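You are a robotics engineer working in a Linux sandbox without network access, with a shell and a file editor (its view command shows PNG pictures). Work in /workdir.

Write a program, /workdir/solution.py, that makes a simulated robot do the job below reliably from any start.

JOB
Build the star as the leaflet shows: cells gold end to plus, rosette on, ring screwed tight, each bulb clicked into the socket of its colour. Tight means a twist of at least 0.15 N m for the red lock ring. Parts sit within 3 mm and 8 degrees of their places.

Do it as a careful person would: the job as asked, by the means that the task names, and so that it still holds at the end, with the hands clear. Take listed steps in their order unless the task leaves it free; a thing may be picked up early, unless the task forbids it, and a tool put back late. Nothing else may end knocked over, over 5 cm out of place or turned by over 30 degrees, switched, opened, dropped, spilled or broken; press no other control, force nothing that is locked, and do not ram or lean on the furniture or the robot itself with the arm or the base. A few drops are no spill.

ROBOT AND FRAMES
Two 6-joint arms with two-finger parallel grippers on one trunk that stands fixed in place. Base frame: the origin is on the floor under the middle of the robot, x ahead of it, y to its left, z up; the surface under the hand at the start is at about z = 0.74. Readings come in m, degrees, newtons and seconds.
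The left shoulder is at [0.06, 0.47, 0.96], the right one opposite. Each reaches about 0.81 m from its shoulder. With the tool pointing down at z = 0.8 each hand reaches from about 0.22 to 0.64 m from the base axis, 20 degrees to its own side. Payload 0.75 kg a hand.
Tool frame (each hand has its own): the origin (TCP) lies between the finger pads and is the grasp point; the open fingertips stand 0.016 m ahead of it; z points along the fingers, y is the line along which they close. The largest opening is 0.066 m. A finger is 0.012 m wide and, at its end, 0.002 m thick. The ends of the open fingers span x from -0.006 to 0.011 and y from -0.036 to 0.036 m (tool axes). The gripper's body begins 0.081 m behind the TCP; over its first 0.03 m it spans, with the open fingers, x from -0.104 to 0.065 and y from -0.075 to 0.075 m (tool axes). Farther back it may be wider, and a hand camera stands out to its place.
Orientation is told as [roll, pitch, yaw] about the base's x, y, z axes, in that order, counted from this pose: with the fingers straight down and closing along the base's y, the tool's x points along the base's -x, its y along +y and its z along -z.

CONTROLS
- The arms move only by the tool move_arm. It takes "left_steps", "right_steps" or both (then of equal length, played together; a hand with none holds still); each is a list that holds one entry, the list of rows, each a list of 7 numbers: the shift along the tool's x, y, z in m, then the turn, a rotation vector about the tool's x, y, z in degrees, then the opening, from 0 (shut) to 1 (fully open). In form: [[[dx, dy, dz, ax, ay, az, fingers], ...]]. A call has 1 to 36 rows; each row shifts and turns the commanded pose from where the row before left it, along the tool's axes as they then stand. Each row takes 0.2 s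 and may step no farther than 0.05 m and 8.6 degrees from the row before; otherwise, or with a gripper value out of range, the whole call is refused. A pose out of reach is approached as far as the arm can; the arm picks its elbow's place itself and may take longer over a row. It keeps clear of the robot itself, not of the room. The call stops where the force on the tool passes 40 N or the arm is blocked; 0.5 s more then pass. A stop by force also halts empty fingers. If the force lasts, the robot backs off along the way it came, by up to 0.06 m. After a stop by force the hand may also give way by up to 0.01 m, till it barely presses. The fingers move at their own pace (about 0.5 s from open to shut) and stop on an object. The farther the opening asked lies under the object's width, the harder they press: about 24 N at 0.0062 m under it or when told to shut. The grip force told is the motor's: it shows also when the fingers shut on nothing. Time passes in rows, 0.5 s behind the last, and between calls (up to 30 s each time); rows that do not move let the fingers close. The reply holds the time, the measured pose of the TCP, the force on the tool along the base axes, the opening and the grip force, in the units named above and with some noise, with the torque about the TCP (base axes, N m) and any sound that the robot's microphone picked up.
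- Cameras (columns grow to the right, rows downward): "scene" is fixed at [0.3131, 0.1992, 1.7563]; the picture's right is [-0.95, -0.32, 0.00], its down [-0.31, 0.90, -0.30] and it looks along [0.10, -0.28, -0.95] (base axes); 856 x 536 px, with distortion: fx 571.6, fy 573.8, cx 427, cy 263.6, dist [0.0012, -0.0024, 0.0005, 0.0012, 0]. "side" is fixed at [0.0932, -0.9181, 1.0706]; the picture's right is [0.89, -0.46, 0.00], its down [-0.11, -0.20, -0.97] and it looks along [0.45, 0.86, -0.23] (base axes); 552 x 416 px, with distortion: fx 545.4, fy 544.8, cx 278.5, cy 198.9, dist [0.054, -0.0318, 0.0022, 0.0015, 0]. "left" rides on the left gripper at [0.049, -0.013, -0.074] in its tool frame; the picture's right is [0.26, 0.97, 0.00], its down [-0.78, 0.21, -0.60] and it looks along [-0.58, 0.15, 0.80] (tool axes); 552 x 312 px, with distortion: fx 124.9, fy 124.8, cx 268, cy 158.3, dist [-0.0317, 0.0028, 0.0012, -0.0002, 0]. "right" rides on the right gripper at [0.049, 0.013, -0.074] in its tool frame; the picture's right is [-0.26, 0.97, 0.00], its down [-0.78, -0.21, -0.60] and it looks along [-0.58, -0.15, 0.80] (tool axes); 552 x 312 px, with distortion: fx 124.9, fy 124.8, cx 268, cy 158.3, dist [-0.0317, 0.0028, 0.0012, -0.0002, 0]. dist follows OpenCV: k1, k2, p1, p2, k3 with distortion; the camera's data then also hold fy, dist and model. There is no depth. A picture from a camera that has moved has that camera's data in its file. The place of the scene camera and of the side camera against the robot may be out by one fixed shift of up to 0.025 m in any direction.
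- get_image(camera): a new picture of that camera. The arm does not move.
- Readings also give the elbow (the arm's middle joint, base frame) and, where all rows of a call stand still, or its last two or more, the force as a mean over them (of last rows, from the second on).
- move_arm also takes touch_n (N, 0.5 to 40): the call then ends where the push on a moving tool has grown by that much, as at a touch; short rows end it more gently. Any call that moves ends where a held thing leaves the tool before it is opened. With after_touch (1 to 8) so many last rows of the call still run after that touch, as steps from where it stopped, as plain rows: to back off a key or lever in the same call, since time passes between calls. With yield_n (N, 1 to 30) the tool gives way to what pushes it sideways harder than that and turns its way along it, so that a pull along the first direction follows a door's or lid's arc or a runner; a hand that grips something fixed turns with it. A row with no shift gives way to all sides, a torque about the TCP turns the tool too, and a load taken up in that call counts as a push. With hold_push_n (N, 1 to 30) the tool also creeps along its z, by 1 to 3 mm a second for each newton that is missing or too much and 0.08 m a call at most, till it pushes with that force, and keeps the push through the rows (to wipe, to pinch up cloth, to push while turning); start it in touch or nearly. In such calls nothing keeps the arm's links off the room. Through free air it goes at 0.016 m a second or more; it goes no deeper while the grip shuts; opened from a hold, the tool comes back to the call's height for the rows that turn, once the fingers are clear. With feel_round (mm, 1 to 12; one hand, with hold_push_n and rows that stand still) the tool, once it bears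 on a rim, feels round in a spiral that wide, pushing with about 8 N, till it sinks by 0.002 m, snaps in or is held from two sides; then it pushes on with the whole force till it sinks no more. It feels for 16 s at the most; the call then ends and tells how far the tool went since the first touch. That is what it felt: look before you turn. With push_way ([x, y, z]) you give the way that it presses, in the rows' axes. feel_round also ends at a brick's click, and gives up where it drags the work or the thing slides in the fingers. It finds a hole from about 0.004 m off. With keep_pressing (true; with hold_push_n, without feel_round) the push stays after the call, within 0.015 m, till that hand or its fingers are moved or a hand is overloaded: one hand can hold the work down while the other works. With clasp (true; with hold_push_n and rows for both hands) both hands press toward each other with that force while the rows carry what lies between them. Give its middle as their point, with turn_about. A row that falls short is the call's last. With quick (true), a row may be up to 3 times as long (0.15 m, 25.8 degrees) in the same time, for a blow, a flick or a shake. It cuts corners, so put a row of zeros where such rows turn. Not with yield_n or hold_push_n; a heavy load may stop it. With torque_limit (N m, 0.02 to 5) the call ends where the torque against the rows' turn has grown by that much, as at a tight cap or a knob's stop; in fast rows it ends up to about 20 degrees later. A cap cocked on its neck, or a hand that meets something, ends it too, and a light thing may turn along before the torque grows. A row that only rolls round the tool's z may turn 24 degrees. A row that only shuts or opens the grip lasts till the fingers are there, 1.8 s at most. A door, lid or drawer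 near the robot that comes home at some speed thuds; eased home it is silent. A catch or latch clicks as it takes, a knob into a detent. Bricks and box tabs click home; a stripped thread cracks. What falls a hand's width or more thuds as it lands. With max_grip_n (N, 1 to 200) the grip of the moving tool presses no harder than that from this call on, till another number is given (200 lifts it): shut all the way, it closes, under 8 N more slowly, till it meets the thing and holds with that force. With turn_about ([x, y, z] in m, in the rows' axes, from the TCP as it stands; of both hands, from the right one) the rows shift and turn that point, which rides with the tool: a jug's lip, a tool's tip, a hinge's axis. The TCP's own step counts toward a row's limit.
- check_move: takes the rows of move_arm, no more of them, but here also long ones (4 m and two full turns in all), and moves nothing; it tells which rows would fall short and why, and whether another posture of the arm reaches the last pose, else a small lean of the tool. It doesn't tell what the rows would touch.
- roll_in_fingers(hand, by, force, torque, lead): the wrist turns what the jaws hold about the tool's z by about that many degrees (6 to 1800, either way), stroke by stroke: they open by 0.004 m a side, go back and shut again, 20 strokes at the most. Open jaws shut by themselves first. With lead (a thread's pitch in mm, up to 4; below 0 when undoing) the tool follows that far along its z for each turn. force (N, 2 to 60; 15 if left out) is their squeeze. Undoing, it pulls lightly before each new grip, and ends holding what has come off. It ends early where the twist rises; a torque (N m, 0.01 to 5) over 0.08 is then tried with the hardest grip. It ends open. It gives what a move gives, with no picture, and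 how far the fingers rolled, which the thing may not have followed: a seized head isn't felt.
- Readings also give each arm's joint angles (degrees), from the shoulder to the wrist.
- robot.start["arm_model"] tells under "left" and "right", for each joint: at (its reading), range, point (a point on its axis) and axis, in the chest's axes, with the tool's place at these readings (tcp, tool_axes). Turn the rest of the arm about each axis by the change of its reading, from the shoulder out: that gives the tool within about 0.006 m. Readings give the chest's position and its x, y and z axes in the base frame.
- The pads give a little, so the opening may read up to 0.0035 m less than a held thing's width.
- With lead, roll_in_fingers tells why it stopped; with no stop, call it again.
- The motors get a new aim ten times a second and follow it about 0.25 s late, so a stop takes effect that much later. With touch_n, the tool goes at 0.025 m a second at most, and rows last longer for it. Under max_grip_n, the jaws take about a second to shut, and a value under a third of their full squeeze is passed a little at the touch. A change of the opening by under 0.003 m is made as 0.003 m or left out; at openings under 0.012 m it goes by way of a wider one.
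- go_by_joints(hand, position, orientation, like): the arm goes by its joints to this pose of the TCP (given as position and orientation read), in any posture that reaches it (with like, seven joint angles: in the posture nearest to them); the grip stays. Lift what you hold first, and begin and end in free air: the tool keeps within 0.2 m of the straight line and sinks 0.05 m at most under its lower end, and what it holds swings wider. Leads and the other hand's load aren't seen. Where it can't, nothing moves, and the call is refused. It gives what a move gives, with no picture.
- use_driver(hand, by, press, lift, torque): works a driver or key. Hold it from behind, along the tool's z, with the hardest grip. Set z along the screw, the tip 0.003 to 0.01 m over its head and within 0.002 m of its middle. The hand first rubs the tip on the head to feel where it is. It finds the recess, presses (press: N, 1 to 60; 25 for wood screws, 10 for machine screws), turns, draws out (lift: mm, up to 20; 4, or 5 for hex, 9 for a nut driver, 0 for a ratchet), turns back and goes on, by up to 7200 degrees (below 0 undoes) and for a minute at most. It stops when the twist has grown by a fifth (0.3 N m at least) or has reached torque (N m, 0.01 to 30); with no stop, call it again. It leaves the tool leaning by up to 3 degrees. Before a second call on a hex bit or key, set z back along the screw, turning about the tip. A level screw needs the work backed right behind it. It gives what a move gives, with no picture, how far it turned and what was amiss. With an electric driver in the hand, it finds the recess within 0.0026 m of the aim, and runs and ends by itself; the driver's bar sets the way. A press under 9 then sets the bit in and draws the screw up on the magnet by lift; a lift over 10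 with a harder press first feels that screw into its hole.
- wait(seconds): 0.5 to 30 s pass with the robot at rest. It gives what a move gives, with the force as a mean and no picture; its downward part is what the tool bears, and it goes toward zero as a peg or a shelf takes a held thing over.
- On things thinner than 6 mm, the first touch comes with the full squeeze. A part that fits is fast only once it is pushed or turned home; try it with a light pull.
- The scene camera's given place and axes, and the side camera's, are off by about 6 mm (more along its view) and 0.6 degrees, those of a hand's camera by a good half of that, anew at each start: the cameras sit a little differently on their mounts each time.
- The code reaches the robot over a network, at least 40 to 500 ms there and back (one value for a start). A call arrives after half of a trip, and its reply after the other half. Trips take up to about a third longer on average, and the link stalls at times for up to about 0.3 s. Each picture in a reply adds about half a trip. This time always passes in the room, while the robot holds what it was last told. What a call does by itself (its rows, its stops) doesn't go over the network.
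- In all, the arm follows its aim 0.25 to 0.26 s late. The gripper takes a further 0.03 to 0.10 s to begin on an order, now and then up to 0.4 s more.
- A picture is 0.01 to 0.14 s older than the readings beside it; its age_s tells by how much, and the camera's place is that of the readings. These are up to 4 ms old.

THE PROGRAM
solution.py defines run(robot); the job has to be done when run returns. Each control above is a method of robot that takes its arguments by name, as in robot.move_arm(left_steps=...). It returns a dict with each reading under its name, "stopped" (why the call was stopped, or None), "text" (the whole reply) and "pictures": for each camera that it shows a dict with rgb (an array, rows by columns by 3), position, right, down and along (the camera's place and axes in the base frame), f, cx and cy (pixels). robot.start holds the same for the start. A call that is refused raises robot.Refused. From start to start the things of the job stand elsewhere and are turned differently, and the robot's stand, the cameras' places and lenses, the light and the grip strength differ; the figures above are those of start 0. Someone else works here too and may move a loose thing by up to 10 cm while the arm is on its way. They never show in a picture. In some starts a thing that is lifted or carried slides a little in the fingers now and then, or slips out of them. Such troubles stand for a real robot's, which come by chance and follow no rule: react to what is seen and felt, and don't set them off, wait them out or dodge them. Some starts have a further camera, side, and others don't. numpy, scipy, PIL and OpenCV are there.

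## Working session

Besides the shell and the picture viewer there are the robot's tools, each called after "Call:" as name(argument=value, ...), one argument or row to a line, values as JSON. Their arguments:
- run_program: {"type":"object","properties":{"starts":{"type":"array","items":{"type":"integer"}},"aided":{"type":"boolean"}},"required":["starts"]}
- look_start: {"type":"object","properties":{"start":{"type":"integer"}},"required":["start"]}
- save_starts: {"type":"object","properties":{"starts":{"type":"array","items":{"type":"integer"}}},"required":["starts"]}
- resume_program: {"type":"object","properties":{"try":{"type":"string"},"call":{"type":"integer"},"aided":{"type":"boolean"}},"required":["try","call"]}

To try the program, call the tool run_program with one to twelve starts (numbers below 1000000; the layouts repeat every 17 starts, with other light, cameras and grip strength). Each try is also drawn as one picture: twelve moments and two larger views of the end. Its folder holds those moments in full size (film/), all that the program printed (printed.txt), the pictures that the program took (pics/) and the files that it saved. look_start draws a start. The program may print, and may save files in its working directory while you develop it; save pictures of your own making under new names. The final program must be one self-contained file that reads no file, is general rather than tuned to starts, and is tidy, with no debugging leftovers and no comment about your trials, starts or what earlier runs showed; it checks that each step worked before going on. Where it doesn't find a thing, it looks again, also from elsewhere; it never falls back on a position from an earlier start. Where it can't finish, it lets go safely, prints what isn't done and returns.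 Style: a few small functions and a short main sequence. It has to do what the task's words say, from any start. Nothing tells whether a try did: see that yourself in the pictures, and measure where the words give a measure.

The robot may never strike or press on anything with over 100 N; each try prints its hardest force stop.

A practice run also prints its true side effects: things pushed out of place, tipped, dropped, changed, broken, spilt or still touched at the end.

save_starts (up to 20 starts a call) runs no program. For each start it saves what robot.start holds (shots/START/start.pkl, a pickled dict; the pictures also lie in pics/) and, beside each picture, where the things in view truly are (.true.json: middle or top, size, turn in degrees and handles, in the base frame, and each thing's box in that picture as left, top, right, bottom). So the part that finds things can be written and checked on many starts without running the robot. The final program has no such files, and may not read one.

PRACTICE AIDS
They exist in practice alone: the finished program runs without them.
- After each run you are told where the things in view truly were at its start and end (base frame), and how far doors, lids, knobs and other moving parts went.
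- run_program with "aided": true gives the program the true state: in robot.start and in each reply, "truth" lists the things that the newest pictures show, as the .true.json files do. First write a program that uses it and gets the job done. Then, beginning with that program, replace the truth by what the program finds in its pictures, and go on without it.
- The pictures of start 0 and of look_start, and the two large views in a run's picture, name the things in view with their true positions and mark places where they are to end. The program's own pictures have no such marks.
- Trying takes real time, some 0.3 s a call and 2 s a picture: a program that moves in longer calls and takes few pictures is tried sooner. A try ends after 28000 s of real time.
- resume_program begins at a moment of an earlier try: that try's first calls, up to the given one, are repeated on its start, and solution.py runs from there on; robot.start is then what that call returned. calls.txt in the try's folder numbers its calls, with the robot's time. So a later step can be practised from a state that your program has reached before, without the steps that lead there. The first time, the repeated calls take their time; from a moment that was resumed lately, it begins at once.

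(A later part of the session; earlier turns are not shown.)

```bash
cd /workdir; ls; wc -l src/*.py; cat mkres.py; cat exrun.py; cat dev.py
```

```text
cal0.pkl
cal0.py
dev.py
e1.py
e10.py
e11.py
e12.py
e13.py
e14.py
e15.py
e16.py
e17.py
e18.py
e19.py
e2.py
e20.py
e21.py
e3.py
e4.py
e5.py
e6.py
e7.py
e8.py
e9.py
ev.py
ev2.py
exhelp.py
exlog.py
exparm.py
exrun.py
fing.py
held.pkl
hv.py
kin.py
lay.py
lib0.py
mkres.py
mv.py
nv.py
pics
res.pkl
runs
sends.py
shots
simplan.py
solution.py
src
src_old1
src_old2
src_old3
src_old4
src_old5
start0
t.py
t2.py
v
vis0.py
  125 src/10_geometry.py
  176 src/20_vision.py
  186 src/30_shapes.py
  107 src/40_finding.py
  289 src/50_arm.py
  220 src/60_planning.py
   98 src/70_bench.py
  187 src/80_handling.py
  182 src/90_job.py
 1570 total
"""mkres.py state.pkl|- exp.py : build solution.py for an experiment, with an embedded state if resumed"""
import sys,base64,glob,pickle
src=''.join(open(f).read() for f in sorted(glob.glob('src/[0-9]*.py')))
st='' if sys.argv[1]=='-' else base64.b64encode(open(sys.argv[1],'rb').read()).decode()
if st: print('resume at call',pickle.load(open(sys.argv[1],'rb'))['n'])
open('solution.py','w').write(src+open('exlog.py').read()+open('exhelp.py').read()+f'\nimport base64\nSTATE=base64.b64decode("{st}")\n'+open(sys.argv[2]).read())
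compile(open('solution.py').read(),'solution.py','exec')
_run=run;_do_next=do_next;_Bench=Bench;K=[0]
def do_next(b,tries):
    K[0]+=1
    TAG[0]=steps_left(b)[0][0]
    keep(b,f'k{K[0]}',k=K[0]);note('k',K[0],'t',max(a.reply['time'] for a in b.arms))
    if 'HOOK' in globals(): HOOK(b,K[0])
    return _do_next(b,tries)
def run(robot):
    global Bench
    ROBOT[0]=robot;LOUD[0]=False
    gi=robot.get_image
    def get_image(**k):
        r=gi(**k);TR.append((robot._n,k['camera'],r.get('truth'),r.get('time')))
        if 'heard' in r['text']: note('HEARD IN PICTURE',r['text'][-200:])
        return r
    robot.get_image=get_image
    if STATE:
        b,S=restore(robot);K[0]=S['k']-1;Bench=lambda r:b
    try: _run(robot)
    finally:
        for v in LOG: v['pic']=dict(v['pic'],rgb=cv2.imencode('.png',v['pic']['rgb'])[1])
        dump(truth=TR,base=BASE[0])
TR=[]
import glob,sys
for _f in sorted(glob.glob('/workdir/src/[0-9]*.py')): exec(compile(open(_f).read(),_f,'exec'))
from lib0 import *
np.set_printoptions(linewidth=200,suppress=True,precision=2)
mm=lambda s:np.round(np.asarray(s)*[1e3,1e3,1e3,1,1,1],2)
def star_true(things):
    t=[t for t in things if t['name']=='star frame'][0]
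    return shift(*t['centre'][:2],TABLE)@turn('z',t['yaw'])@shift(y=-.0151)
def overlay(view,items,s=4,box=None,reach=2):
    im=cv2.resize(view.picture['rgb'],None,fx=s,fy=s,interpolation=cv2.INTER_CUBIC);allu=[]
    for shape,pose in items:
        P,N,U,hit=find_edges(view,shape,pose,reach);u=view.project(apply(pose,P));allu.append(u[u[:,0]>-1e3])
        for a,b,h in zip(u,U,hit):
            if np.abs(a).max()<3000:
                cv2.circle(im,tuple(np.round((a+.5)*s-.5).astype(int).tolist()),1,(0,255,255) if h else (255,0,255),-1)
                if h: cv2.line(im,tuple(np.round((a+.5)*s-.5).astype(int).tolist()),tuple(np.round((b+.5)*s-.5).astype(int).tolist()),(0,255,255))
    if box is None: return im
    if len(box)==2:
        c=np.concatenate(allu);c=(c.min(0)+c.max(0))/2 if len(c) else np.array([276,156]);H,W=view.rgb.shape[:2]
        x=int(np.clip(c[0]-box[0]/2,0,W-box[0]));y=int(np.clip(c[1]-box[1]/2,0,H-box[1]));box=(x,y,x+box[0],y+box[1])
    return im[box[1]*s:box[3]*s,box[0]*s:box[2]*s]
def mk(n): return make_bulb(n.split()[0]) if n.endswith('bulb') else {'penlight cell':lambda:make_cell('first',.04),'gold rosette':make_rosette,'red lock ring':make_ring}.get(n,lambda:None)()
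def view(v): return View(v['pic'],v['pose'],white_of(v['pic'],v['pose'],v.get('cast')))
def ideal(side):
    a=Arm.__new__(Arm);a.side=side;a.offsets=np.zeros(6);return a
def offline(path):
    """a Bench from a kept state, without a robot"""
    S=pickle.load(open(path,'rb'));s=st(0)
    class R: start=s
    b=Bench(R)
    for a,d in zip(b.arms,S['arms']): a.__dict__.update(d)
    for t,d in zip([b.star,*b.blocks,*b.parts],S['things']): t.__dict__.update(d)
    b.scene_pose=S['scene_pose'];b.home=S['home'];b.stars=S['stars'];return b

def note(*a): pass
```

```bash
cd /workdir; cat src/10_geometry.py src/20_vision.py src/30_shapes.py
```

```text
"""Build the pepper-light star: cells, rosette, lock ring, white bulb, coloured bulbs.

The arms are first calibrated on pictures of the star frame. Every part is then
measured with a hand camera before it is gripped, in the fingers and in its seat.
Lengths are in metres, angles in degrees, poses are 4 x 4 matrices.
"""
from collections import Counter, namedtuple
from contextlib import suppress
from copy import copy
from functools import partial
from itertools import product

import cv2
import numpy as np
from numpy.linalg import inv, norm
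from scipy.optimize import least_squares
from scipy.spatial.transform import Rotation

UP = np.array([0.0, 0.0, 1.0])
TABLE = 0.74


class Trouble(Exception):
    """A step did not work out."""


# ---------------------------------------------------------------- geometry

def shift(x=0.0, y=0.0, z=0.0):
    pose = np.eye(4)
    pose[:3, 3] = x, y, z
    return pose


def turn(axis, angle):
    i, j = {"x": (1, 2), "y": (2, 0), "z": (0, 1)}[axis]
    pose = np.eye(4)
    pose[i, i] = pose[j, j] = np.cos(np.radians(angle))
    pose[j, i] = np.sin(np.radians(angle))
    pose[i, j] = -pose[j, i]
    return pose


def from_step(step):
    """The pose of a shift followed by a rotation vector."""
    pose = shift(*step[:3])
    pose[:3, :3] = cv2.Rodrigues(np.radians(np.asarray(step[3:], float)))[0]
    return pose


def to_step(pose):
    return np.r_[pose[:3, 3], Rotation.from_matrix(pose[:3, :3]).as_rotvec(degrees=True)]


def apply(pose, points):
    return np.asarray(points) @ pose[:3, :3].T + pose[:3, 3]


def wrap(angle):
    return (angle + 180) % 360 - 180


def bearing(vector):
    return np.degrees(np.arctan2(vector[1], vector[0]))


def polar(radius, angle, z=0.0):
    angle = np.radians(angle)
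    return np.stack(np.broadcast_arrays(radius * np.cos(angle), radius * np.sin(angle), z), -1)


def angle_between(a, b):
    return np.degrees(np.arccos(np.clip(a @ b / norm(a) / norm(b), -1, 1)))


def gap(a, b):
    """The level distance between two poses."""
    return norm(a[:2, 3] - b[:2, 3])


def covers(corners, point):
    """Whether a point lies over or under a polygon."""
    return cv2.pointPolygonTest(corners[:, :2].astype(np.float32), point[:2].tolist(), False) > 0


def pointing(point, heading, tilt):
    """The tool at a point, its fingers tilted from straight down toward a heading."""
    return shift(*point) @ turn("z", heading) @ turn("y", 180 - tilt)


# -------------------------------------------------------------- kinematics

SHOULDER = {"left": np.array([0.06, 0.47, 0.96]), "right": np.array([0.06, -0.47, 0.96])}
UPPER_ARM, ELBOW_KINK, FOREARM, HAND = 0.30585, 11.227, 0.3, 0.1997
JOINT_LOW = np.array([-170, -95, 22, -168, -100, -168])
JOINT_HIGH = np.array([170, 69, 168, 168, 121, 168])


def forward(side, q):
    elbow = shift(*SHOULDER[side]) @ turn("z", q[0]) @ turn("y", q[1] + ELBOW_KINK) @ shift(z=UPPER_ARM)
    wrist = elbow @ turn("y", q[2] - ELBOW_KINK) @ shift(z=FOREARM)
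    return wrist @ turn("z", q[3]) @ turn("y", q[4]) @ turn("z", q[5]) @ shift(z=HAND)


def postures(side, pose):
    """The joint angles that give a tool pose, one set for each way the wrist can bend."""
    wrist = pose[:3, 3] - HAND * pose[:3, 2] - SHOULDER[side]
    span = norm(wrist)
    if not 0.05 < span < UPPER_ARM + FOREARM:
        return []
    bend = np.degrees(np.arccos((span**2 - UPPER_ARM**2 - FOREARM**2) / (2 * UPPER_ARM * FOREARM)))
    rise = np.degrees(np.arccos((span**2 + UPPER_ARM**2 - FOREARM**2) / (2 * UPPER_ARM * span)))
    arm = [bearing(wrist), angle_between(wrist, UP) - rise - ELBOW_KINK, bend + ELBOW_KINK]
    rest = (turn("z", arm[0]) @ turn("y", arm[1] + arm[2]))[:3, :3].T @ pose[:3, :3]
    roll, pitch, spin = bearing(rest[:, 2]), angle_between(rest[:, 2], UP), bearing(rest[2] * [-1, 1, 1])
    return [np.r_[arm, roll, pitch, spin], np.r_[arm, wrap(roll + 180), -pitch, wrap(spin + 180)]]


def jacobian(side, q, point):
    """The shift of a point in the tool's frame, and the tool's turn, for one degree of each joint."""
    here = forward(side, q)
    moved = [forward(side, q + 0.01 * unit) for unit in np.eye(6)]
    return np.array([np.r_[apply(pose, point) - apply(here, point), to_step(pose @ inv(here))[3:]]
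                     for pose in moved]).T / 0.01


# ------------------------------------------------------------------ vision

# Hue from, hue span, saturation from and to, and value from and to, with the star's board as white.
COLOURS = {
    "red": (338, 31, 0.45, 1, 0.25, 9),
    "orange": (10, 24, 0.66, 1, 0.4, 9),
    "yellow": (46, 22, 0.5, 1, 0.35, 9),
    "green": (105, 60, 0.45, 1, 0.3, 9),
    "blue": (205, 45, 0.4, 1, 0.2, 9),
    "white": (0, 360, 0, 0.17, 0.66, 9),
    "gold": (32, 15, 0.48, 1, 0.3, 9),
    "brass": (34, 24, 0.33, 1, 0.2, 9),
    "dark green": (70, 120, 0.15, 1, 0, 0.5),
    "black": (0, 360, 0, 0.36, 0, 0.36),
    "hole": (0, 360, 0, 1, 0, 9),
    "finger": (0, 360, 0, 1, 0, 0.36),
    "pine": (29, 12, 0.25, 0.52, 0.5, 9),
    "ground": (0, 70, 0.05, 0.7, 0.22, 0.85),
    "any": (0, 360, 0, 1, 0, 9),
}
Edge = namedtuple("Edge", "inside outside points tangents")
Fit = namedtuple("Fit", "pose weights count share")


def within(hsv, bounds):
    start, span, pale, vivid, dim, bright = np.moveaxis(np.asarray(bounds, np.float32), -1, 0)
    return (((hsv[..., 0] - start) % 360 <= span) & (hsv[..., 1] >= pale) & (hsv[..., 1] <= vivid)
            & (hsv[..., 2] >= dim) & (hsv[..., 2] <= bright))


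class View:
    """A picture, its colours balanced, with the camera's pose in the base frame."""

    def __init__(self, picture, pose, white):
        self.picture, self.pose = picture, pose
        self.rgb = (picture["rgb"] / white).astype(np.float32)

    def project(self, points):
        """The pixels of points; far off the picture for those that it does not show."""
        lens, local = self.picture, apply(inv(self.pose), points)
        depth = np.maximum(local[..., 2], 1e-3)
        x, y = local[..., 0] / depth, local[..., 1] / depth
        k1, k2, p1, p2, k3 = lens["dist"]
        r = np.minimum(x * x + y * y, 1.6 * (lens["cx"]**2 + lens["cy"]**2) / lens["f"]**2)
        gain = 1 + r * (k1 + r * (k2 + r * k3))
        u = x * gain + 2 * p1 * x * y + p2 * (r + 2 * x * x)
        v = y * gain + 2 * p2 * x * y + p1 * (r + 2 * y * y)
        pixels = np.stack([lens["f"] * u + lens["cx"], lens["fy"] * v + lens["cy"]], -1)
        return np.where(local[..., 2:] > 0.01, pixels, -1e4)

    def sample(self, pixels):
        pixels = np.clip(pixels, -1e4, 1e4).astype(np.float32)
        return cv2.remap(self.rgb, pixels[..., 0], pixels[..., 1], cv2.INTER_LINEAR)

    def colours(self, points):
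        """Hue, saturation and value at a two-dimensional array of points."""
        return cv2.cvtColor(self.sample(self.project(points)), cv2.COLOR_RGB2HSV)


def camera_pose(picture):
    pose = shift(*picture["position"])
    pose[:3, :3] = Rotation.from_matrix(np.c_[picture["right"], picture["down"], picture["along"]]).as_matrix()
    return pose


def find_edges(view, shape, pose, reach, by_colour=True):
    """Search across a shape's outline for the changes of colour that it should show, or for any change.

    Gives the outline's points that are in view, their normals in the picture, the pixels found and which were found.
    """
    edges = shape(apply(inv(pose), view.pose[:3, 3]))
    points, tangents = (np.concatenate([edge[k] for edge in edges]) for k in (2, 3))
    inside, outside = (np.array([[COLOURS[edge[k]]] for edge in edges for _ in edge.points]) for k in (0, 1))
    pixels = view.project(apply(pose, points))
    along = view.project(apply(pose, points + 1e-5 * tangents / norm(tangents, axis=1)[:, None])) - pixels
    normals = along[:, ::-1] * [-1, 1] / (norm(along, axis=1)[:, None] + 1e-12)
    steps = np.arange(-reach - 2, reach + 2.1, 0.5)
    rgb = view.sample(pixels[:, None] + steps[:, None] * normals[:, None])
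    hsv = cv2.cvtColor(rgb, cv2.COLOR_RGB2HSV)
    slope = np.pad(norm(rgb[:, 2:] - rgb[:, :-2], axis=2), ((0, 0), (1, 1)))
    own, other, middle = within(hsv, inside), within(hsv, outside), slope[:, 4:-4]
    hole = np.array([[edge.outside == "hole"] for edge in edges for _ in edge.points])
    beyond = np.where(hole, hsv[:, 8:, 2] < 0.8 * hsv[:, :-8, 2], other[:, 8:] & ~own[:, 8:])
    fitting = (own[:, :-8] | own[:, 1:-7]) & beyond & (middle > 0.045) if by_colour else middle > 0.02
    peak = (middle >= slope[:, 3:-5]) & (middle >= slope[:, 5:-3])
    score = fitting * peak * np.sqrt(middle) * np.exp(-(steps[4:-4] / reach)**2)
    near = score.argmax(1)[:, None] + np.arange(2, 7)
    weight = np.take_along_axis(slope, near, 1)
    weight = weight - 0.5 * weight.min(1, keepdims=True) + 1e-9
    offset = (weight * steps[near]).sum(1) / weight.sum(1)
    shown = np.all((pixels > 2) & (pixels < np.array(view.rgb.shape[1::-1]) - 3), 1)
    return points[shown], normals[shown], (pixels + offset[:, None] * normals)[shown], score.max(1)[shown] > 0


def fit(view, shape, guess, spread, reaches=(8, 5, 3, 2), by_colour=True):
    """Move a shape onto its edges in a view; spread tells how far the guess may be off along its axes."""
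    pose, probes = guess, np.diag([1e-5] * 3 + [1e-2] * 3)
    for reach in reaches:
        points, normals, pixels, hit = find_edges(view, shape, pose, reach, by_colour)

        def misses(trial):
            return ((view.project(apply(trial, points[hit])) - pixels[hit]) * normals[hit]).sum(1)

        for _ in range(4):
            miss = misses(pose)
            slopes = np.array([(misses(pose @ from_step(probe)) - miss) / probe.sum() for probe in probes]).T
            trust = 1 / (1 + (4 * miss / reach)**2) / (0.4 * reach)**2
            weights = slopes.T @ (slopes * trust[:, None])
            hold = 1 / np.square(spread)
            pull = slopes.T @ (trust * miss) + hold * to_step(inv(guess) @ pose)
            pose = pose @ from_step(-np.linalg.solve(weights + np.diag(hold), pull))
    count = int((np.abs(misses(pose)) < 0.9).sum())
    return Fit(pose, weights, count, count / max(20, len(points)))


def rim(inside, outside, radius, z, centre=(0, 0, 0), count=24):
    """A circle about the z axis seen from above; a negative radius makes it the edge of a hole."""
    angles = np.arange(count) * 360 / count
    return Edge(inside, outside, polar(radius, angles, z) + centre, polar(1, angles + 90))


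def flanks(inside, outside, profile, eye):
    """The two sides that an eye sees of a body of revolution, given as pairs of height and radius."""
    heights, radii = np.transpose(profile)
    ends = np.linspace(heights[0], heights[-1], int(np.ptp(heights) / 0.003) + 2)
    z = np.tile((ends[1:] + ends[:-1]) / 2, 2)
    radius, slope = np.interp(z, heights, radii), np.tile(np.diff(np.interp(ends, heights, radii)) / np.diff(ends), 2)
    cosine = (radius + slope * (eye[2] - z)) / (norm(eye[:2]) + 1e-9)
    angles = bearing(eye) + np.degrees(np.arccos(np.clip(cosine, -1, 1))) * np.repeat([1, -1], len(z) // 2)
    points, shown = polar(radius, angles, z), np.abs(cosine) < 1
    return Edge(inside, outside, points[shown], np.cross(polar(1, angles, -slope), points - eye)[shown])


def arc(inside, outside, z, radius, eye, way, end=False):
    """The part of a circle round a body that an eye sees; the inside colour lies that way along z."""
    far = end and (eye[2] - z) * way < 0
    angles = bearing(eye) + 180 * far + np.linspace(-1, 1, int(radius / 0.0015) + 2) * (45 if radius < 0.015 else 80)
    return Edge(inside, outside, polar(radius, angles, z), polar(-way if far else way, angles + 90))


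def unhidden(edge, profile, eye):
    """The part of an edge that a body of revolution does not hide from an eye."""
    way = eye - edge.points
    ray = edge.points + np.arange(0.001, 0.05, 0.002)[:, None, None] * way / norm(way, axis=1)[:, None]
    clear = (norm(ray[..., :2], axis=2) > np.interp(ray[..., 2], *np.transpose(profile), 0, 0) - 0.0004).all(0)
    return edge._replace(points=edge.points[clear], tangents=edge.tangents[clear])


MAP_CORNER, MAP_SIZE = np.array([0.17, -0.72]), np.array([0.66, 1.44])
TABLE_TINT = np.array([0.59, 0.45, 0.355])


def map_points(z, step):
    """A level grid over the table; rows go along x and columns along y."""
    x, y = (MAP_CORNER[k] + step * np.arange(round(MAP_SIZE[k] / step)) for k in (0, 1))
    return np.stack(np.broadcast_arrays(x[:, None], y, z), -1)


def white_of(picture, pose, cast):
    """The colour of white in a picture: its level from the table, its cast from the star's board if in view."""
    raw = View(picture, pose, 1.0)
    rgb = raw.sample(raw.project(map_points(TABLE, 0.005)[14:-14, 34:-34])).reshape(1, -1, 3)
    hsv = cv2.cvtColor(rgb, cv2.COLOR_RGB2HSV)
    wood = within(hsv, (0, 45, 0.2, 0.7, 45, 255))
    if wood.sum() < 50:
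        return 220 * (np.ones(3) if cast is None else cast)
    white = np.median(rgb[wood], 0) / TABLE_TINT
    if cast is not None:
        white = white[0] * cast
    board = within(cv2.cvtColor((rgb / white).astype(np.float32), cv2.COLOR_RGB2HSV), COLOURS["white"])
    board &= rgb.max(2) < 252
    if cast is None and board.sum() > 300:
        white = white[0] * np.median(rgb[board] / rgb[board][:, :1], 0)
    return white


# ------------------------------------------------------------------ shapes

BOARD, SOCKET_TOP, SHOULDER_TOP, POST_TOP, CHAMFER = 0.012, 0.028, 0.0365, 0.0626, 0.0015
SOCKET_ANGLE = {"orange": 18, "red": 90, "yellow": 162, "green": 234, "blue": 306}
SOCKETS = {colour: polar(0.113, angle) for colour, angle in SOCKET_ANGLE.items()}
STAR_CORNERS = polar(np.tile([0.1665, 0.0787], 5), 18 + 36 * np.arange(10), BOARD)
BULB_FOOT, BULB_COLLAR = -0.0328, -0.0223
GLASS = [(-0.011, 0.0084), (-0.0075, 0.0097), (-0.0035, 0.0114), (0.001, 0.0115), (0.0055, 0.0111),
         (0.01, 0.0096), (0.015, 0.008), (0.02, 0.0062), (0.0245, 0.0037), (0.027, 0.001)]


def star_shape(eye):
    """The frame has its origin on the table under the post, and its plus marks toward x."""
    edges = []
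    for k, (a, b) in enumerate(zip(STAR_CORNERS, np.roll(STAR_CORNERS, -1, 0))):
        parts = np.linspace(0.05, 0.8, 12) if k % 2 else np.linspace(0.2, 0.95, 12)
        edges.append(Edge("white", "ground", a + parts[:, None] * (b - a), np.tile(b - a, (12, 1))))
    for colour, centre in SOCKETS.items():
        edges += [rim(colour, "white", 0.01645, BOARD + 0.0011, centre),
                  rim(colour, "hole", -0.006, SOCKET_TOP - CHAMFER, centre, 12)]
    return edges + [flanks("dark green", "white", [(0.016, 0.0168), (0.032, 0.0168)], eye),
                    rim("dark green", "white", 0.0168, BOARD),
                    rim("white", "hole", -0.006, POST_TOP - CHAMFER, count=12)]


def socket_shape(colour):
    """One socket, in the star's frame; the white one is in the post, with the lock ring round it."""
    if colour == "white":
        return lambda eye: [rim("red", "any", 0.0202, POST_TOP, count=40), rim("red", "any", -0.0127, POST_TOP),
                            rim("white", "hole", -0.006, POST_TOP - CHAMFER, count=16)]

    def edges(eye):
        flange = unhidden(rim(colour, "any", 0.01645, 0.0141, count=30), [(BOARD, 0.0104), (SOCKET_TOP, 0.0104)],
                          eye - SOCKETS[colour])
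        return [edge._replace(points=edge.points + SOCKETS[colour]) for edge in (
            flange, rim(colour, "any", 0.0104, SOCKET_TOP), rim(colour, "hole", -0.006, SOCKET_TOP - CHAMFER, count=16))]
    return edges


FINGERTIP = 0.018
# Edges of a finger that its camera sees, in mm, with y counted from the tip's inner face.
FINGER_EDGES = np.array([[[-2.9, 0.4, 12.8], [-22.8, 5.6, -45.0]], [[3.0, 0.0, 17.0], [-2.6, 0.1, 14.6]],
                         [[16.4, 17.5, -22.9], [8.6, 3.3, 13.9]], [[13.5, 5.5, -46.3], [17.5, 6.0, -50.6]],
                         [[20.3, 7.3, -53.3], [16.9, 7.6, -55.2]], [[-18.1, 7.2, -59.6], [-18.1, 7.2, -66.4]]])


def finger_shape(opening):
    edges = []
    for side, (ends, count) in product((1, -1), zip(FINGER_EDGES, (14, 3, 12, 4, 3, 4))):
        a, b = (ends / 1000 + [0, opening / 2, 0]) * [1, side, 1]
        edges.append(Edge("finger", "any", np.linspace(a, b, count), np.tile(side * (b - a), (count, 1))))
    return lambda eye: edges


def revolve(profile, centre=(0, 0, 0), step=0.0014):
    """Points all over a body of revolution and its top."""
    corners = np.r_[profile, [[profile[-1][0], 0]]]
    line = np.concatenate([np.linspace(a, b, int(norm(b - a) / step) + 2) for a, b in zip(corners, corners[1:])])
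    return centre + np.concatenate([polar(radius, np.arange(0, 360, np.degrees(step / (radius + step))), z)
                                    for z, radius in line])


def block(xs, ys, zs, step):
    """Points all over the faces of a box."""
    points = np.stack(np.meshgrid(*[np.linspace(a, b, int((b - a) / step) + 2) for a, b in (xs, ys, zs)]), -1)
    points = points.reshape(-1, 3)
    return points[((points == points.min(0)) | (points == points.max(0))).any(1)]


def star_points():
    flat = block((-0.17, 0.17), (-0.17, 0.17), (BOARD, BOARD), 0.0014)
    board = flat[[covers(STAR_CORNERS, point) for point in flat]]
    clips = [block(sorted([0.016 * end, 0.03 * end]), (y - 0.01, y + 0.01), (0.029, 0.029), 0.0014)
             for end, y in product((1, -1), (0.04, -0.04))]
    return np.concatenate([board, *clips, revolve([(SHOULDER_TOP, 0.0168)]), revolve([(POST_TOP, 0.013)])]
                          + [revolve([(0.014, 0.0165), (0.014, 0.011), (SOCKET_TOP, 0.011)], centre)
                             for centre in SOCKETS.values()])


def finger_points():
    """The outside of the finger at +y, with y counted from its tip's inner face."""
    points = []
    for back in np.r_[0:0.03:0.003, 0.03:0.1:0.007]:
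        wide = min(back, 0.07)
        points.append(block((-0.002 - 0.33 * wide, 0.008 + 0.25 * wide), (0.09 * wide, 0.0025 + 0.39 * back),
                            (FINGERTIP - back,) * 2, 0.005 + back / 5))
    return np.unique(np.concatenate(points), axis=0)


STAR_POINTS, FINGER_POINTS = star_points(), finger_points()
# The rail, the hand camera, the block opposite it and the wrist.
HAND_POINTS = np.concatenate([block((-0.035, 0.035), (-0.075, 0.075), (-0.12, -0.081), 0.016),
                              block((0.035, 0.064), (-0.028, 0.028), (-0.1, -0.071), 0.014),
                              block((-0.104, -0.035), (-0.03, 0.03), (-0.14, -0.092), 0.016),
                              block((-0.045, 0.045), (-0.04, 0.04), (-0.23, -0.12), 0.022)])


class Thing:
    """Something on the table: its edges as a function of the eye, points on its surface and its pose.

    The fingers grip it across a width and stay above a floor; enough is the share of its edges that proves it.
    """

    def __init__(self, name, shape, points, enough, width=0.0, floor=0.0):
        self.name, self.shape, self.points, self.enough = name, shape, points, enough
        self.width, self.floor, self.pose, self.tried = width, floor, None, []

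    def at(self, pose):
        """The same thing, imagined elsewhere."""
        other = copy(self)
        other.pose = pose
        return other


GLIMPSE = Thing("partly hidden star frame", star_shape, None, 0.15)


class Block(Thing):
    """A block of pine that is only in the way."""

    def __init__(self, name, length, breadth, height):
        self.corners = np.array([[1, 1, 2], [-1, 1, 2], [-1, -1, 2], [1, -1, 2]]) * [length, breadth, height] / 2
        edges = [Edge("pine", "any", np.linspace(a, b, 14)[1:-1], np.tile(b - a, (12, 1)))
                 for a, b in zip(self.corners, np.roll(self.corners, -1, 0))]
        super().__init__(name, lambda eye: edges, block(*self.corners[[2, 0]].T, 0.0014), 0.4)


class Part(Thing):
    """A body of revolution about z: bands of one colour each, as pairs of height and radius.

    Its rests are the poses, above the table's origin, in which it may be found, and it is laid down in
    the first. In the star's frame it belongs at its seat; if it misses that, it stops higher by its entry.
    """

    def __init__(self, name, bands, rests, seat, entry, push, width, floor, bore=0.0):
        self.bands, self.rests, self.seat, self.entry, self.push, self.bore = bands, rests, seat, entry, push, bore
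        self.profile, self.socket = np.concatenate([profile for _, profile in bands]), None
        self.clicked = self.seated = False
        super().__init__(name, self.edges, revolve(self.profile), 0.45, width, floor)

    def edges(self, eye):
        (first, _), (last, _) = self.bands[0], self.bands[-1]
        edges = [flanks(colour, "any", profile, eye) for colour, profile in self.bands]
        edges += [arc(above, below, *profile[0], eye, 1)
                  for (below, _), (above, profile) in zip(self.bands, self.bands[1:])]
        edges += [arc(first, "any", *self.profile[0], eye, 1, True), arc(last, "any", *self.profile[-1], eye, -1, True)]
        if self.bore:
            edges.append(rim(last, "any", -self.bore, self.profile[-1, 0]))
        elif angle_between(eye, UP) < 25:
            edges = [edges[len(self.bands) - 1], rim(last, "any", *self.profile[self.profile[:, 1].argmax(), ::-1])]
        else:
            edges = [unhidden(edge, self.profile, eye) for edge in edges]
        if self.profile[0, 1] > 0.03:
            edges = [rim(first, "any", *self.profile[0, ::-1], count=60), edges[-1]]
        return edges


def lying(height, dip=0):
    return shift(z=TABLE + height) @ turn("y", 90 + dip)


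def make_cell(which, y):
    bands = [("black", [(-0.025, 0.007), (0.0085, 0.007)]), ("gold", [(0.0085, 0.007), (0.0245, 0.007)])]
    seat = shift(0, y, 0.024) @ turn("y", 90)
    return Part(f"{which} cell", bands, [lying(0.007)], seat, 0.012, 17, 0.014, -0.0055)


def make_rosette():
    bands = [("gold", [(0.004, 0.061), (0.005, 0.0223), (0.013, 0.0223)])]
    return Part("rosette", bands, [shift(z=TABLE)], shift(z=SHOULDER_TOP), 0.026, 6, 0.0446, 0.005, 0.0127)


def make_ring():
    bands = [("red", [(0, 0.0202), (0.013, 0.0202)])]
    return Part("ring", bands, [shift(z=TABLE)], shift(z=SHOULDER_TOP + 0.013), 0.0145, 6, 0.0404, 0.003, 0.0128)


def make_bulb(colour):
    bands = [("brass", [(BULB_FOOT, 0.0053), (-0.0308, 0.0058), (BULB_COLLAR, 0.0058)]),
             ("dark green", [(BULB_COLLAR, 0.0092), (GLASS[0][0], 0.0092)]), (colour, GLASS)]
    mouth = POST_TOP * UP if colour == "white" else SOCKETS[colour] + SOCKET_TOP * UP
    bulb = Part(f"{colour} bulb", bands, [lying(0.0115, -6), lying(0.0115, 5), shift(z=TABLE + 0.04)],
                shift(*mouth - BULB_COLLAR * UP), 0.012, 15, 0.023, -0.012)
    bulb.socket = Thing("socket", socket_shape(colour), None, 0.5)
    return bulb
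```

```bash
cd /workdir; cat src/40_finding.py src/50_arm.py
```

```text
# ----------------------------------------------------------------- finding

def is_lying(pose):
    return abs(pose[2, 2]) < 0.7


def slack(pose, level=0.008, height=0.0005, dip=0.2):
    """How far a thing at rest may be from a guess, along and about its own axes."""
    return (height, level, level, 10, dip, 0.01) if is_lying(pose) else (level, level, height, dip, dip, 4)


def measure(view, thing, guess, **doubts):
    """The pose of a thing that should be near a guess; None if the view does not show it there."""
    if guess is None:
        return None
    found = fit(view, thing.shape, guess, slack(guess, **doubts))
    return found.pose if found.share > thing.enough else None


def measure_closely(view, part, guess, spread):
    """The pose of a part in a close view, set on its sharpest edges whatever the light; None if it is not there."""
    rough = fit(view, part.shape, guess, spread, (12, 8, 5, 3, 2))
    starts = [rough.pose] + [guess @ shift(z=along) for along in (0, 0.005, -0.005)]
    fine = max((fit(view, part.shape, start, spread, (10, 6, 4, 3, 2, 2), by_colour=False) for start in starts),
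               key=lambda found: found.count)
    note('    close', part.name, round(rough.share, 2), round(fine.share, 2), mm(to_step(inv(guess) @ fine.pose)))  # dev
    return fine.pose if fine.share > 0.8 else rough.pose if rough.share > part.enough else None


def shows(view, part, pose):
    """Whether a view has the colour of a part's top band where a pose puts it."""
    colour, profile = part.bands[-1]
    return pose is not None and within(view.colours(apply(pose, revolve(profile)[None, ::5])), COLOURS[colour]).mean() > 0.3


def match_outline(view, colour, corners, yaws):
    """The level pose in which an outline best covers a patch of one colour."""
    step, half = 0.004, 46
    patch = within(view.colours(map_points(TABLE + corners[0, 2], step)), COLOURS[colour]).astype(np.float32)
    matches = []
    for yaw in yaws:
        pixels = np.round(apply(turn("z", yaw), corners)[:, 1::-1] / step + half).astype(np.int32)
        body = cv2.fillPoly(np.zeros((2 * half + 1,) * 2, np.float32), [pixels], 1)
        mask = 2.5 * body - 1.5 * cv2.dilate(body, np.ones((13, 13)))
        match = cv2.filter2D(patch, -1, mask, borderType=cv2.BORDER_CONSTANT) / body.sum()
        matches.append((match.max(), yaw, *MAP_CORNER + step * np.array(np.unravel_index(match.argmax(), match.shape))))
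    _, yaw, x, y = max(matches)
    return shift(x, y, TABLE) @ turn("z", yaw)


def guess_star(view):
    """Match the star's white outline, then turn it by the colours of the sockets."""
    outline = match_outline(view, "white", STAR_CORNERS, range(0, 72, 6))
    disc = polar(np.array([[0.008], [0.013]]), np.arange(0, 360, 30), BOARD)
    return max((outline @ turn("z", 72 * k) for k in range(5)),
               key=lambda pose: sum(within(view.colours(apply(pose, disc + centre)), COLOURS[colour]).sum()
                                    for colour, centre in SOCKETS.items()))


def stencils(part, pose, step):
    """For each colour of a part seen from above: where it should be, less where it should not, and its weight."""
    half = int((np.abs(part.profile).max() + 0.008) / step)
    x, y = np.mgrid[-half:half + 1, -half:half + 1] * step
    if is_lying(pose):
        along, across = x * pose[0, 2] + y * pose[1, 2], np.abs(x * pose[1, 2] - y * pose[0, 2])
        areas = [(colour, across < np.interp(along, *np.transpose(profile), 0, 0)) for colour, profile in part.bands]
    else:
        areas = [(part.bands[-1][0], (np.hypot(x, y) >= part.bore) & (np.hypot(x, y) < part.profile[:, 1].max()))]
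    body = np.any([area for _, area in areas], 0).astype(np.uint8)
    around = cv2.dilate(body, np.ones((7, 7))) > cv2.dilate(body, np.ones((3, 3)))
    for colour, area in areas:
        beside = around & (cv2.dilate(area.astype(np.uint8), np.ones((7, 7))) > 0)
        yield colour, (area / area.sum() - beside / beside.sum()).astype(np.float32), area.sum() / body.sum()


def spot(view, part, taken, holder, step=0.002):
    """Search the table for a part, leaving out some points and radii; a bulb can only stand in its holder."""
    guesses = []
    for rest in part.rests[-2:]:
        points = map_points(rest[2, 3] + part.profile[-1, 0] * bool(part.bore), step)
        hsv, free = view.colours(points), points[..., 0] < 0.8
        if part.socket and not is_lying(rest):
            free &= holder.pose is not None and np.all(np.abs(apply(inv(holder.pose), points)) < holder.corners[0] + UP, 2)
        for point, radius in taken:
            free &= norm(points[..., :2] - point[:2], axis=2) > radius
        masks = {colour: within(hsv, COLOURS[colour]).astype(np.float32) for colour, _ in part.bands}
        matches = []
        for yaw in range(0, 360, 15 if is_lying(rest) else 360):
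            pose = turn("z", yaw) @ rest
            match = free * np.prod([np.maximum(cv2.filter2D(masks[colour], -1, stencil), 0.03)**weight
                                    for colour, stencil, weight in stencils(part, pose, step)], 0)
            matches.append((match.max(), shift(*points.reshape(-1, 3)[match.argmax(), :2]) @ pose))
        guesses.append(max(matches, key=lambda entry: entry[0]))
    fits = [fit(view, part.shape, guess, slack(guess)) for score, guess in guesses if score > 0.4]
    best = max(fits, key=lambda found: found.share, default=None)
    return best.pose if best and best.share > 0.4 else None


def find(view, thing, **doubts):
    """The pose of the star or a block where it was last seen, else wherever the view shows it; None if it does not."""
    pose = measure(view, thing, thing.pose, **doubts)
    if pose is not None:
        return pose
    if isinstance(thing, Block):
        return measure(view, thing, match_outline(view, "pine", thing.corners, range(0, 180, 6)))
    return measure(view, thing, guess_star(view), **doubts)

# -------------------------------------------------------------------- arms

FULL_OPENING = 0.066
# The point of the tool that is brought to a part's axis, and how much wider than the part the fingers open.
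PINCH, PLAY = np.array([0.003, 0, 0.008]), 0.012
TRAVEL_HEIGHT = 0.865
# With the elbow straighter than this, the friction in the joints reads as a large force.
BENT_ELBOW = 45
# How far each joint rests from its aim after turning backward (row 0) or forward (row 1),
# and how much farther for each metre by which the hand's weight acts on it.
LAGS = np.array([[0.17, 0.38, 0.23, 0.06, 0.24, 0.15], [-0.15, -0.37, -0.3, -0.18, -0.23, -0.14]])
SAGS = np.array([[0, 4.4, 1.9, 0, 2.7, 0], [0, 1.2, 1.2, 0, 2.4, 0]])
# The stiffness of each joint, in N m for a degree.
STIFFNESS = np.array([3.0, 4.5, 5.5, 1.15, 2.5, 0.17])
# Points of the gripper that may hang lowest.
HAND_CORNERS = np.array([[0, 0, FINGERTIP], [0.065, 0, -0.081], [-0.104, 0, -0.094], [0, 0.075, -0.081],
                         [0, -0.075, -0.081]])


def between(a, b, part):
    step = to_step(inv(a) @ b)
    return a @ from_step(part * step)


def row_count(a, b, stride, swing=6.0):
    step = to_step(inv(a) @ b)
    return int(max(norm(step[:3]) / stride, norm(step[3:]) / swing)) + 1


def way_up(tool):
    """The direction nearest to straight up that runs along the finger pads."""
    way = UP - tool[2, 1] * tool[:3, 1]
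    return way / norm(way)


class Arm:
    """One arm: its calibration, its camera and moves that make up for the friction in its joints.

    Joint angles here are true ones, the readings plus the calibrated offsets.
    """

    def __init__(self, robot, side):
        self.robot, self.side, self.reply = robot, side, robot.start
        self.offsets, self.mount_error, self.cast = np.zeros(6), np.zeros(6), None
        self.command = self.read_pose()
        self.mount = inv(self.command) @ camera_pose(robot.start["pictures"][side])
        self.read_q = self.aim = self.read_joints(self.command)
        self.opening, self.width, self.load, self.held = FULL_OPENING, FULL_OPENING, None, None

    def reading(self, name):
        return self.reply[f"{self.side}_{name}"]

    def read_pose(self):
        roll, pitch, yaw = self.reading("orientation")
        return (shift(*self.reading("position")) @ turn("z", yaw) @ turn("y", pitch) @ turn("x", roll)
                @ turn("y", 180))

    def read_joints(self, pose, doubt=0.04):
        """The joint readings, made finer by the tool pose read with them."""
        q = np.delete(self.reading("joint angles"), 2) * ([-1, 1, 1, -1, 1, -1] if self.side == "left" else 1)
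        scale = np.repeat([1e-4, 0.05], 3)
        for _ in range(1 if doubt < 0.1 else 2):
            here = forward(self.side, q)
            miss = np.r_[pose[:3, 3] - here[:3, 3], to_step(pose @ inv(here))[3:]] / scale
            slopes = jacobian(self.side, q, np.zeros(3)) / scale[:, None]
            q = q + np.linalg.solve(slopes.T @ slopes + np.eye(6) / doubt**2, slopes.T @ miss)
        return q

    @property
    def q(self):
        return self.read_q + self.offsets

    @property
    def pose(self):
        return forward(self.side, self.q)

    def camera(self, tool):
        return tool @ self.mount @ from_step(self.mount_error)

    def look(self):
        picture = self.robot.get_image(camera=self.side)["pictures"][self.side]
        self.read_q = self.read_joints(camera_pose(picture) @ inv(self.mount), 0.5)
        pose = self.camera(self.pose)
        return View(picture, pose, white_of(picture, pose, self.cast))

    def find_mount(self):
        """Tell from the outline of the fingers how the camera truly sits on the hand."""
        view = self.look()
        view.pose = self.mount
        found = fit(view, finger_shape(self.reading("opening")), np.eye(4), (0.003, 0.003, 0.004, 0.3, 0.3, 0.3),
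                    (16, 10, 6, 4, 2))
        self.mount_error = to_step(inv(self.mount) @ inv(found.pose) @ self.mount)
        return found.count > 45

    def solve(self, pose, near=None):
        """Joint angles for a pose with the wrist well bent, or the nearest to given ones; None if out of reach."""
        options = [q for q in postures(self.side, pose)
                   if np.all((q - self.offsets > JOINT_LOW - (near is not None) * 4)
                             & (q - self.offsets < JOINT_HIGH + (near is not None) * 4))]
        if near is not None:
            return min(options, key=lambda q: np.abs(q - near).sum(), default=None)
        return next((q for q in options if q[4] > 12), None)

    def is_easy(self, pose):
        q = self.solve(pose)
        return q is not None and q[2] > BENT_ELBOW

    def take(self, reply):
        self.reply = reply
        self.read_q = self.read_joints(self.read_pose())
        if self.load and "snap" in reply["text"]:
            self.load.clicked = True
        if "commanded pose is now" in (reply["stopped"] or ""):
            self.command, self.aim = self.read_pose(), self.read_q

    def send(self, aims, **options):
        """Play a list of motor aims as rows; tells whether they ran to their end."""
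        rows = []
        for aim in aims:
            start, end = self.command, forward(self.side, aim)
            count = row_count(start, end, 0.048, 8.4)
            step = to_step(inv(start) @ between(start, end, 1 / count))
            for k in range(1, count + 1):
                pose = between(start, end, k / count)
                rows.append([*to_step(inv(self.command) @ pose).tolist(), self.opening / FULL_OPENING])
                self.command = pose
            self.aim = aim
        for first in range(0, len(rows), 36):
            self.take(self.robot.move_arm(**{f"{self.side}_steps": [rows[first:first + 36]]}, **options))
            if self.reply["stopped"]:
                return False
        return True

    def aims_for(self, path):
        """Motor aims for a path: each joint aims ahead by its lag; one that stays aims between its lags."""
        aims, last, ways = [], self.q, np.full(6, 0.5)
        for q in path:
            turning = np.abs(q - last) > 0.02
            ways, last = np.where(turning, q > last, ways), np.where(turning, q, last)
            back, ahead = LAGS - SAGS * np.degrees(jacobian(self.side, q, [0, 0, -0.12])[2])
            aims.append(last - self.offsets - back - ways * (ahead - back))
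        return aims

    def path_through(self, poses):
        path = [self.q]
        for pose in poses:
            path.append(self.solve(pose, path[-1]))
            if path[-1] is None or np.abs(path[-1] - path[-2]).max() > 45:
                raise Trouble(f"the {self.side} hand cannot reach a pose")
        return path[1:]

    def check_move(self):
        if self.reply["stopped"]:
            raise Trouble(f"the {self.side} hand was {self.reply['stopped']}")

    def follow(self, path):
        aims = self.aims_for(path)
        self.send(aims + aims[-1:])
        self.check_move()

    def line(self, goal):
        """Go straight to a pose."""
        count = row_count(self.pose, goal, 0.01)
        self.follow(self.path_through([between(self.pose, goal, k / count) for k in range(1, count + 1)]))

    def lift(self):
        self.line(shift(*0.035 * way_up(self.pose)) @ self.pose)

    def hop(self, goal):
        """Go to a pose close by, given as an absolute one, since the small errors of rows add up."""
        aim, = self.aims_for(self.path_through([goal]))
        command = forward(self.side, aim)
        angles = Rotation.from_matrix((command @ turn("y", 180))[:3, :3]).as_euler("xyz", degrees=True)
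        try:
            reply = self.robot.go_by_joints(hand=self.side, position=command[:3, 3].tolist(),
                                            orientation=angles.tolist(), like=self.reading("joint angles"))
            self.command, self.aim = command, aim
            self.take(reply)
        except self.robot.Refused:
            self.send([aim] * 2)
        self.check_move()

    def descend(self, goal, heights, way=UP):
        for height in heights:
            self.hop(shift(*height * way) @ goal)

    def give(self, force):
        """How far the soft joints yield when the tool bears straight down with a force."""
        return -force * np.degrees(jacobian(self.side, self.q, PINCH)[2]) / STIFFNESS

    def bear(self, force):
        """Press straight down on what the tool has met, without leaning on it sideways."""
        self.follow([self.q + self.give(force * part) for part in np.linspace(0.1, 1, 7)])

    def raised(self, q):
        """The same tool attitude with the gripper and its load at the height for travel, or as near as it gets."""
        pose = forward(self.side, q)
        corners = np.r_[HAND_CORNERS, apply(self.held, self.load.points[::50])] if self.load else HAND_CORNERS
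        rise = max(0.0, TRAVEL_HEIGHT - apply(pose, corners)[:, 2].min())
        inward = (SHOULDER[self.side] - pose[:3, 3]) * [1, 1, 0]
        for draw in np.arange(0, 0.2, 0.02):
            higher = self.solve(shift(*(rise * UP + draw * inward)) @ pose, q)
            if higher is not None and higher[2] >= min(q[2], BENT_ELBOW):
                return higher
        return q

    def sweep(self, a, b, stride=0.035):
        count = max(row_count(forward(self.side, a), forward(self.side, b), stride), int(np.abs(b - a).max() / 7) + 1)
        return [a + (b - a) * k / count for k in range(1, count + 1)]

    def travel(self, goal):
        """Rise, swing over and come down to a pose."""
        end = self.solve(goal)
        if end is None:
            raise Trouble(f"the {self.side} hand cannot reach a pose")
        up, over = self.raised(self.q), self.raised(end)
        self.follow(self.sweep(self.q, up) + [self.raised(q) for q in self.sweep(up, over)] + self.sweep(over, end, 0.025))

    def roll(self, angles, **options):
        """Turn the last joint alone by these steps; tells whether they ran to their end."""
        rows = [[0, 0, 0, 0, 0, angle, self.opening / FULL_OPENING] for angle in angles]
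        self.command, self.aim = self.command @ turn("z", sum(angles)), self.aim + [0, 0, 0, 0, 0, sum(angles)]
        self.take(self.robot.move_arm(**{f"{self.side}_steps": [rows]}, **options))
        return not self.reply["stopped"]

    def twist(self):
        """The torque that resists a clockwise roll."""
        return -self.read_pose()[:3, 2] @ self.reading("ft_torque")

    def fingers(self, opening):
        self.opening = min(opening, FULL_OPENING)
        self.send([self.aim])
        return self.reading("opening")

    def grips(self):
        """Whether the shut fingers stand as wide apart as what they should hold."""
        return self.opening == 0 and -0.005 < self.reading("opening") - self.width < 0.001

    def park(self):
        sign = np.sign(SHOULDER[self.side][1])
        rest = pointing([0.25, 0.6 * sign, 1.0], 35 * sign, 0)
        if gap(self.pose, rest) > 0.03:
            self.travel(rest)


# ------------------------------------------------------------- calibration

Sighting = namedtuple("Sighting", "arm session read_q seen root")


def sight_star(arm, session, guess):
    """Measure the star in the hand camera's frame; None if it cannot be made out."""
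    view = arm.look()
    loose = (0.02, 0.02, 0.015, 5, 5, 6)
    found = fit(view, star_shape, guess, loose, (10, 7, 4, 3, 2))
    if found.count < 150:
        other = fit(view, star_shape, guess_star(view), loose, (10, 7, 7, 4, 3, 2))
        found = max(found, other, key=lambda entry: entry.count)
    if found.count < 100:
        return None
    if arm.cast is None:
        white = white_of(view.picture, view.pose, None)
        arm.cast = white / white[0]
    covariance = inv(found.weights + np.diag(1 / np.square(loose))) + np.diag(np.repeat([0.0005, 0.1], 3)**2)
    return Sighting(arm, session, arm.read_q, inv(view.pose) @ found.pose, np.linalg.cholesky(inv(covariance)).T)


def calibrate(arms, sightings, stars):
    """Fit joint offsets and camera mounts so that all sightings of a session agree; gives the stars' poses."""
    spread = np.r_[np.tile([2, 0.5, 0.5, 4, 2, 4, 0.0005, 0.0005, 0.0007, 0.2, 0.2, 0.2], 2), 0.002,
                   np.tile([0.1, 0.1, 30], len(stars))]
    mounts = [arm.mount_error for arm in arms]

    def unpack(values):
        values = values * spread
        for k, arm in enumerate(arms):
            arm.offsets, arm.mount_error = values[12 * k:12 * k + 6], mounts[k] + values[12 * k + 6:12 * k + 12]
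        return [shift(star[0, 3] + x, star[1, 3] + y, TABLE + values[24]) @ turn("z", bearing(star[:, 0]) + yaw)
                for star, (x, y, yaw) in zip(stars, values[25:].reshape(-1, 3))]

    def misses(values):
        poses = unpack(values)
        return np.concatenate([values] + [
            root @ to_step(inv(arm.camera(forward(arm.side, q + arm.offsets)) @ seen) @ poses[session])
            for arm, session, q, seen, root in sightings])

    rough = least_squares(misses, np.zeros(len(spread)), max_nfev=6)
    return unpack(least_squares(misses, rough.x, loss="soft_l1", f_scale=2, max_nfev=10).x)
```

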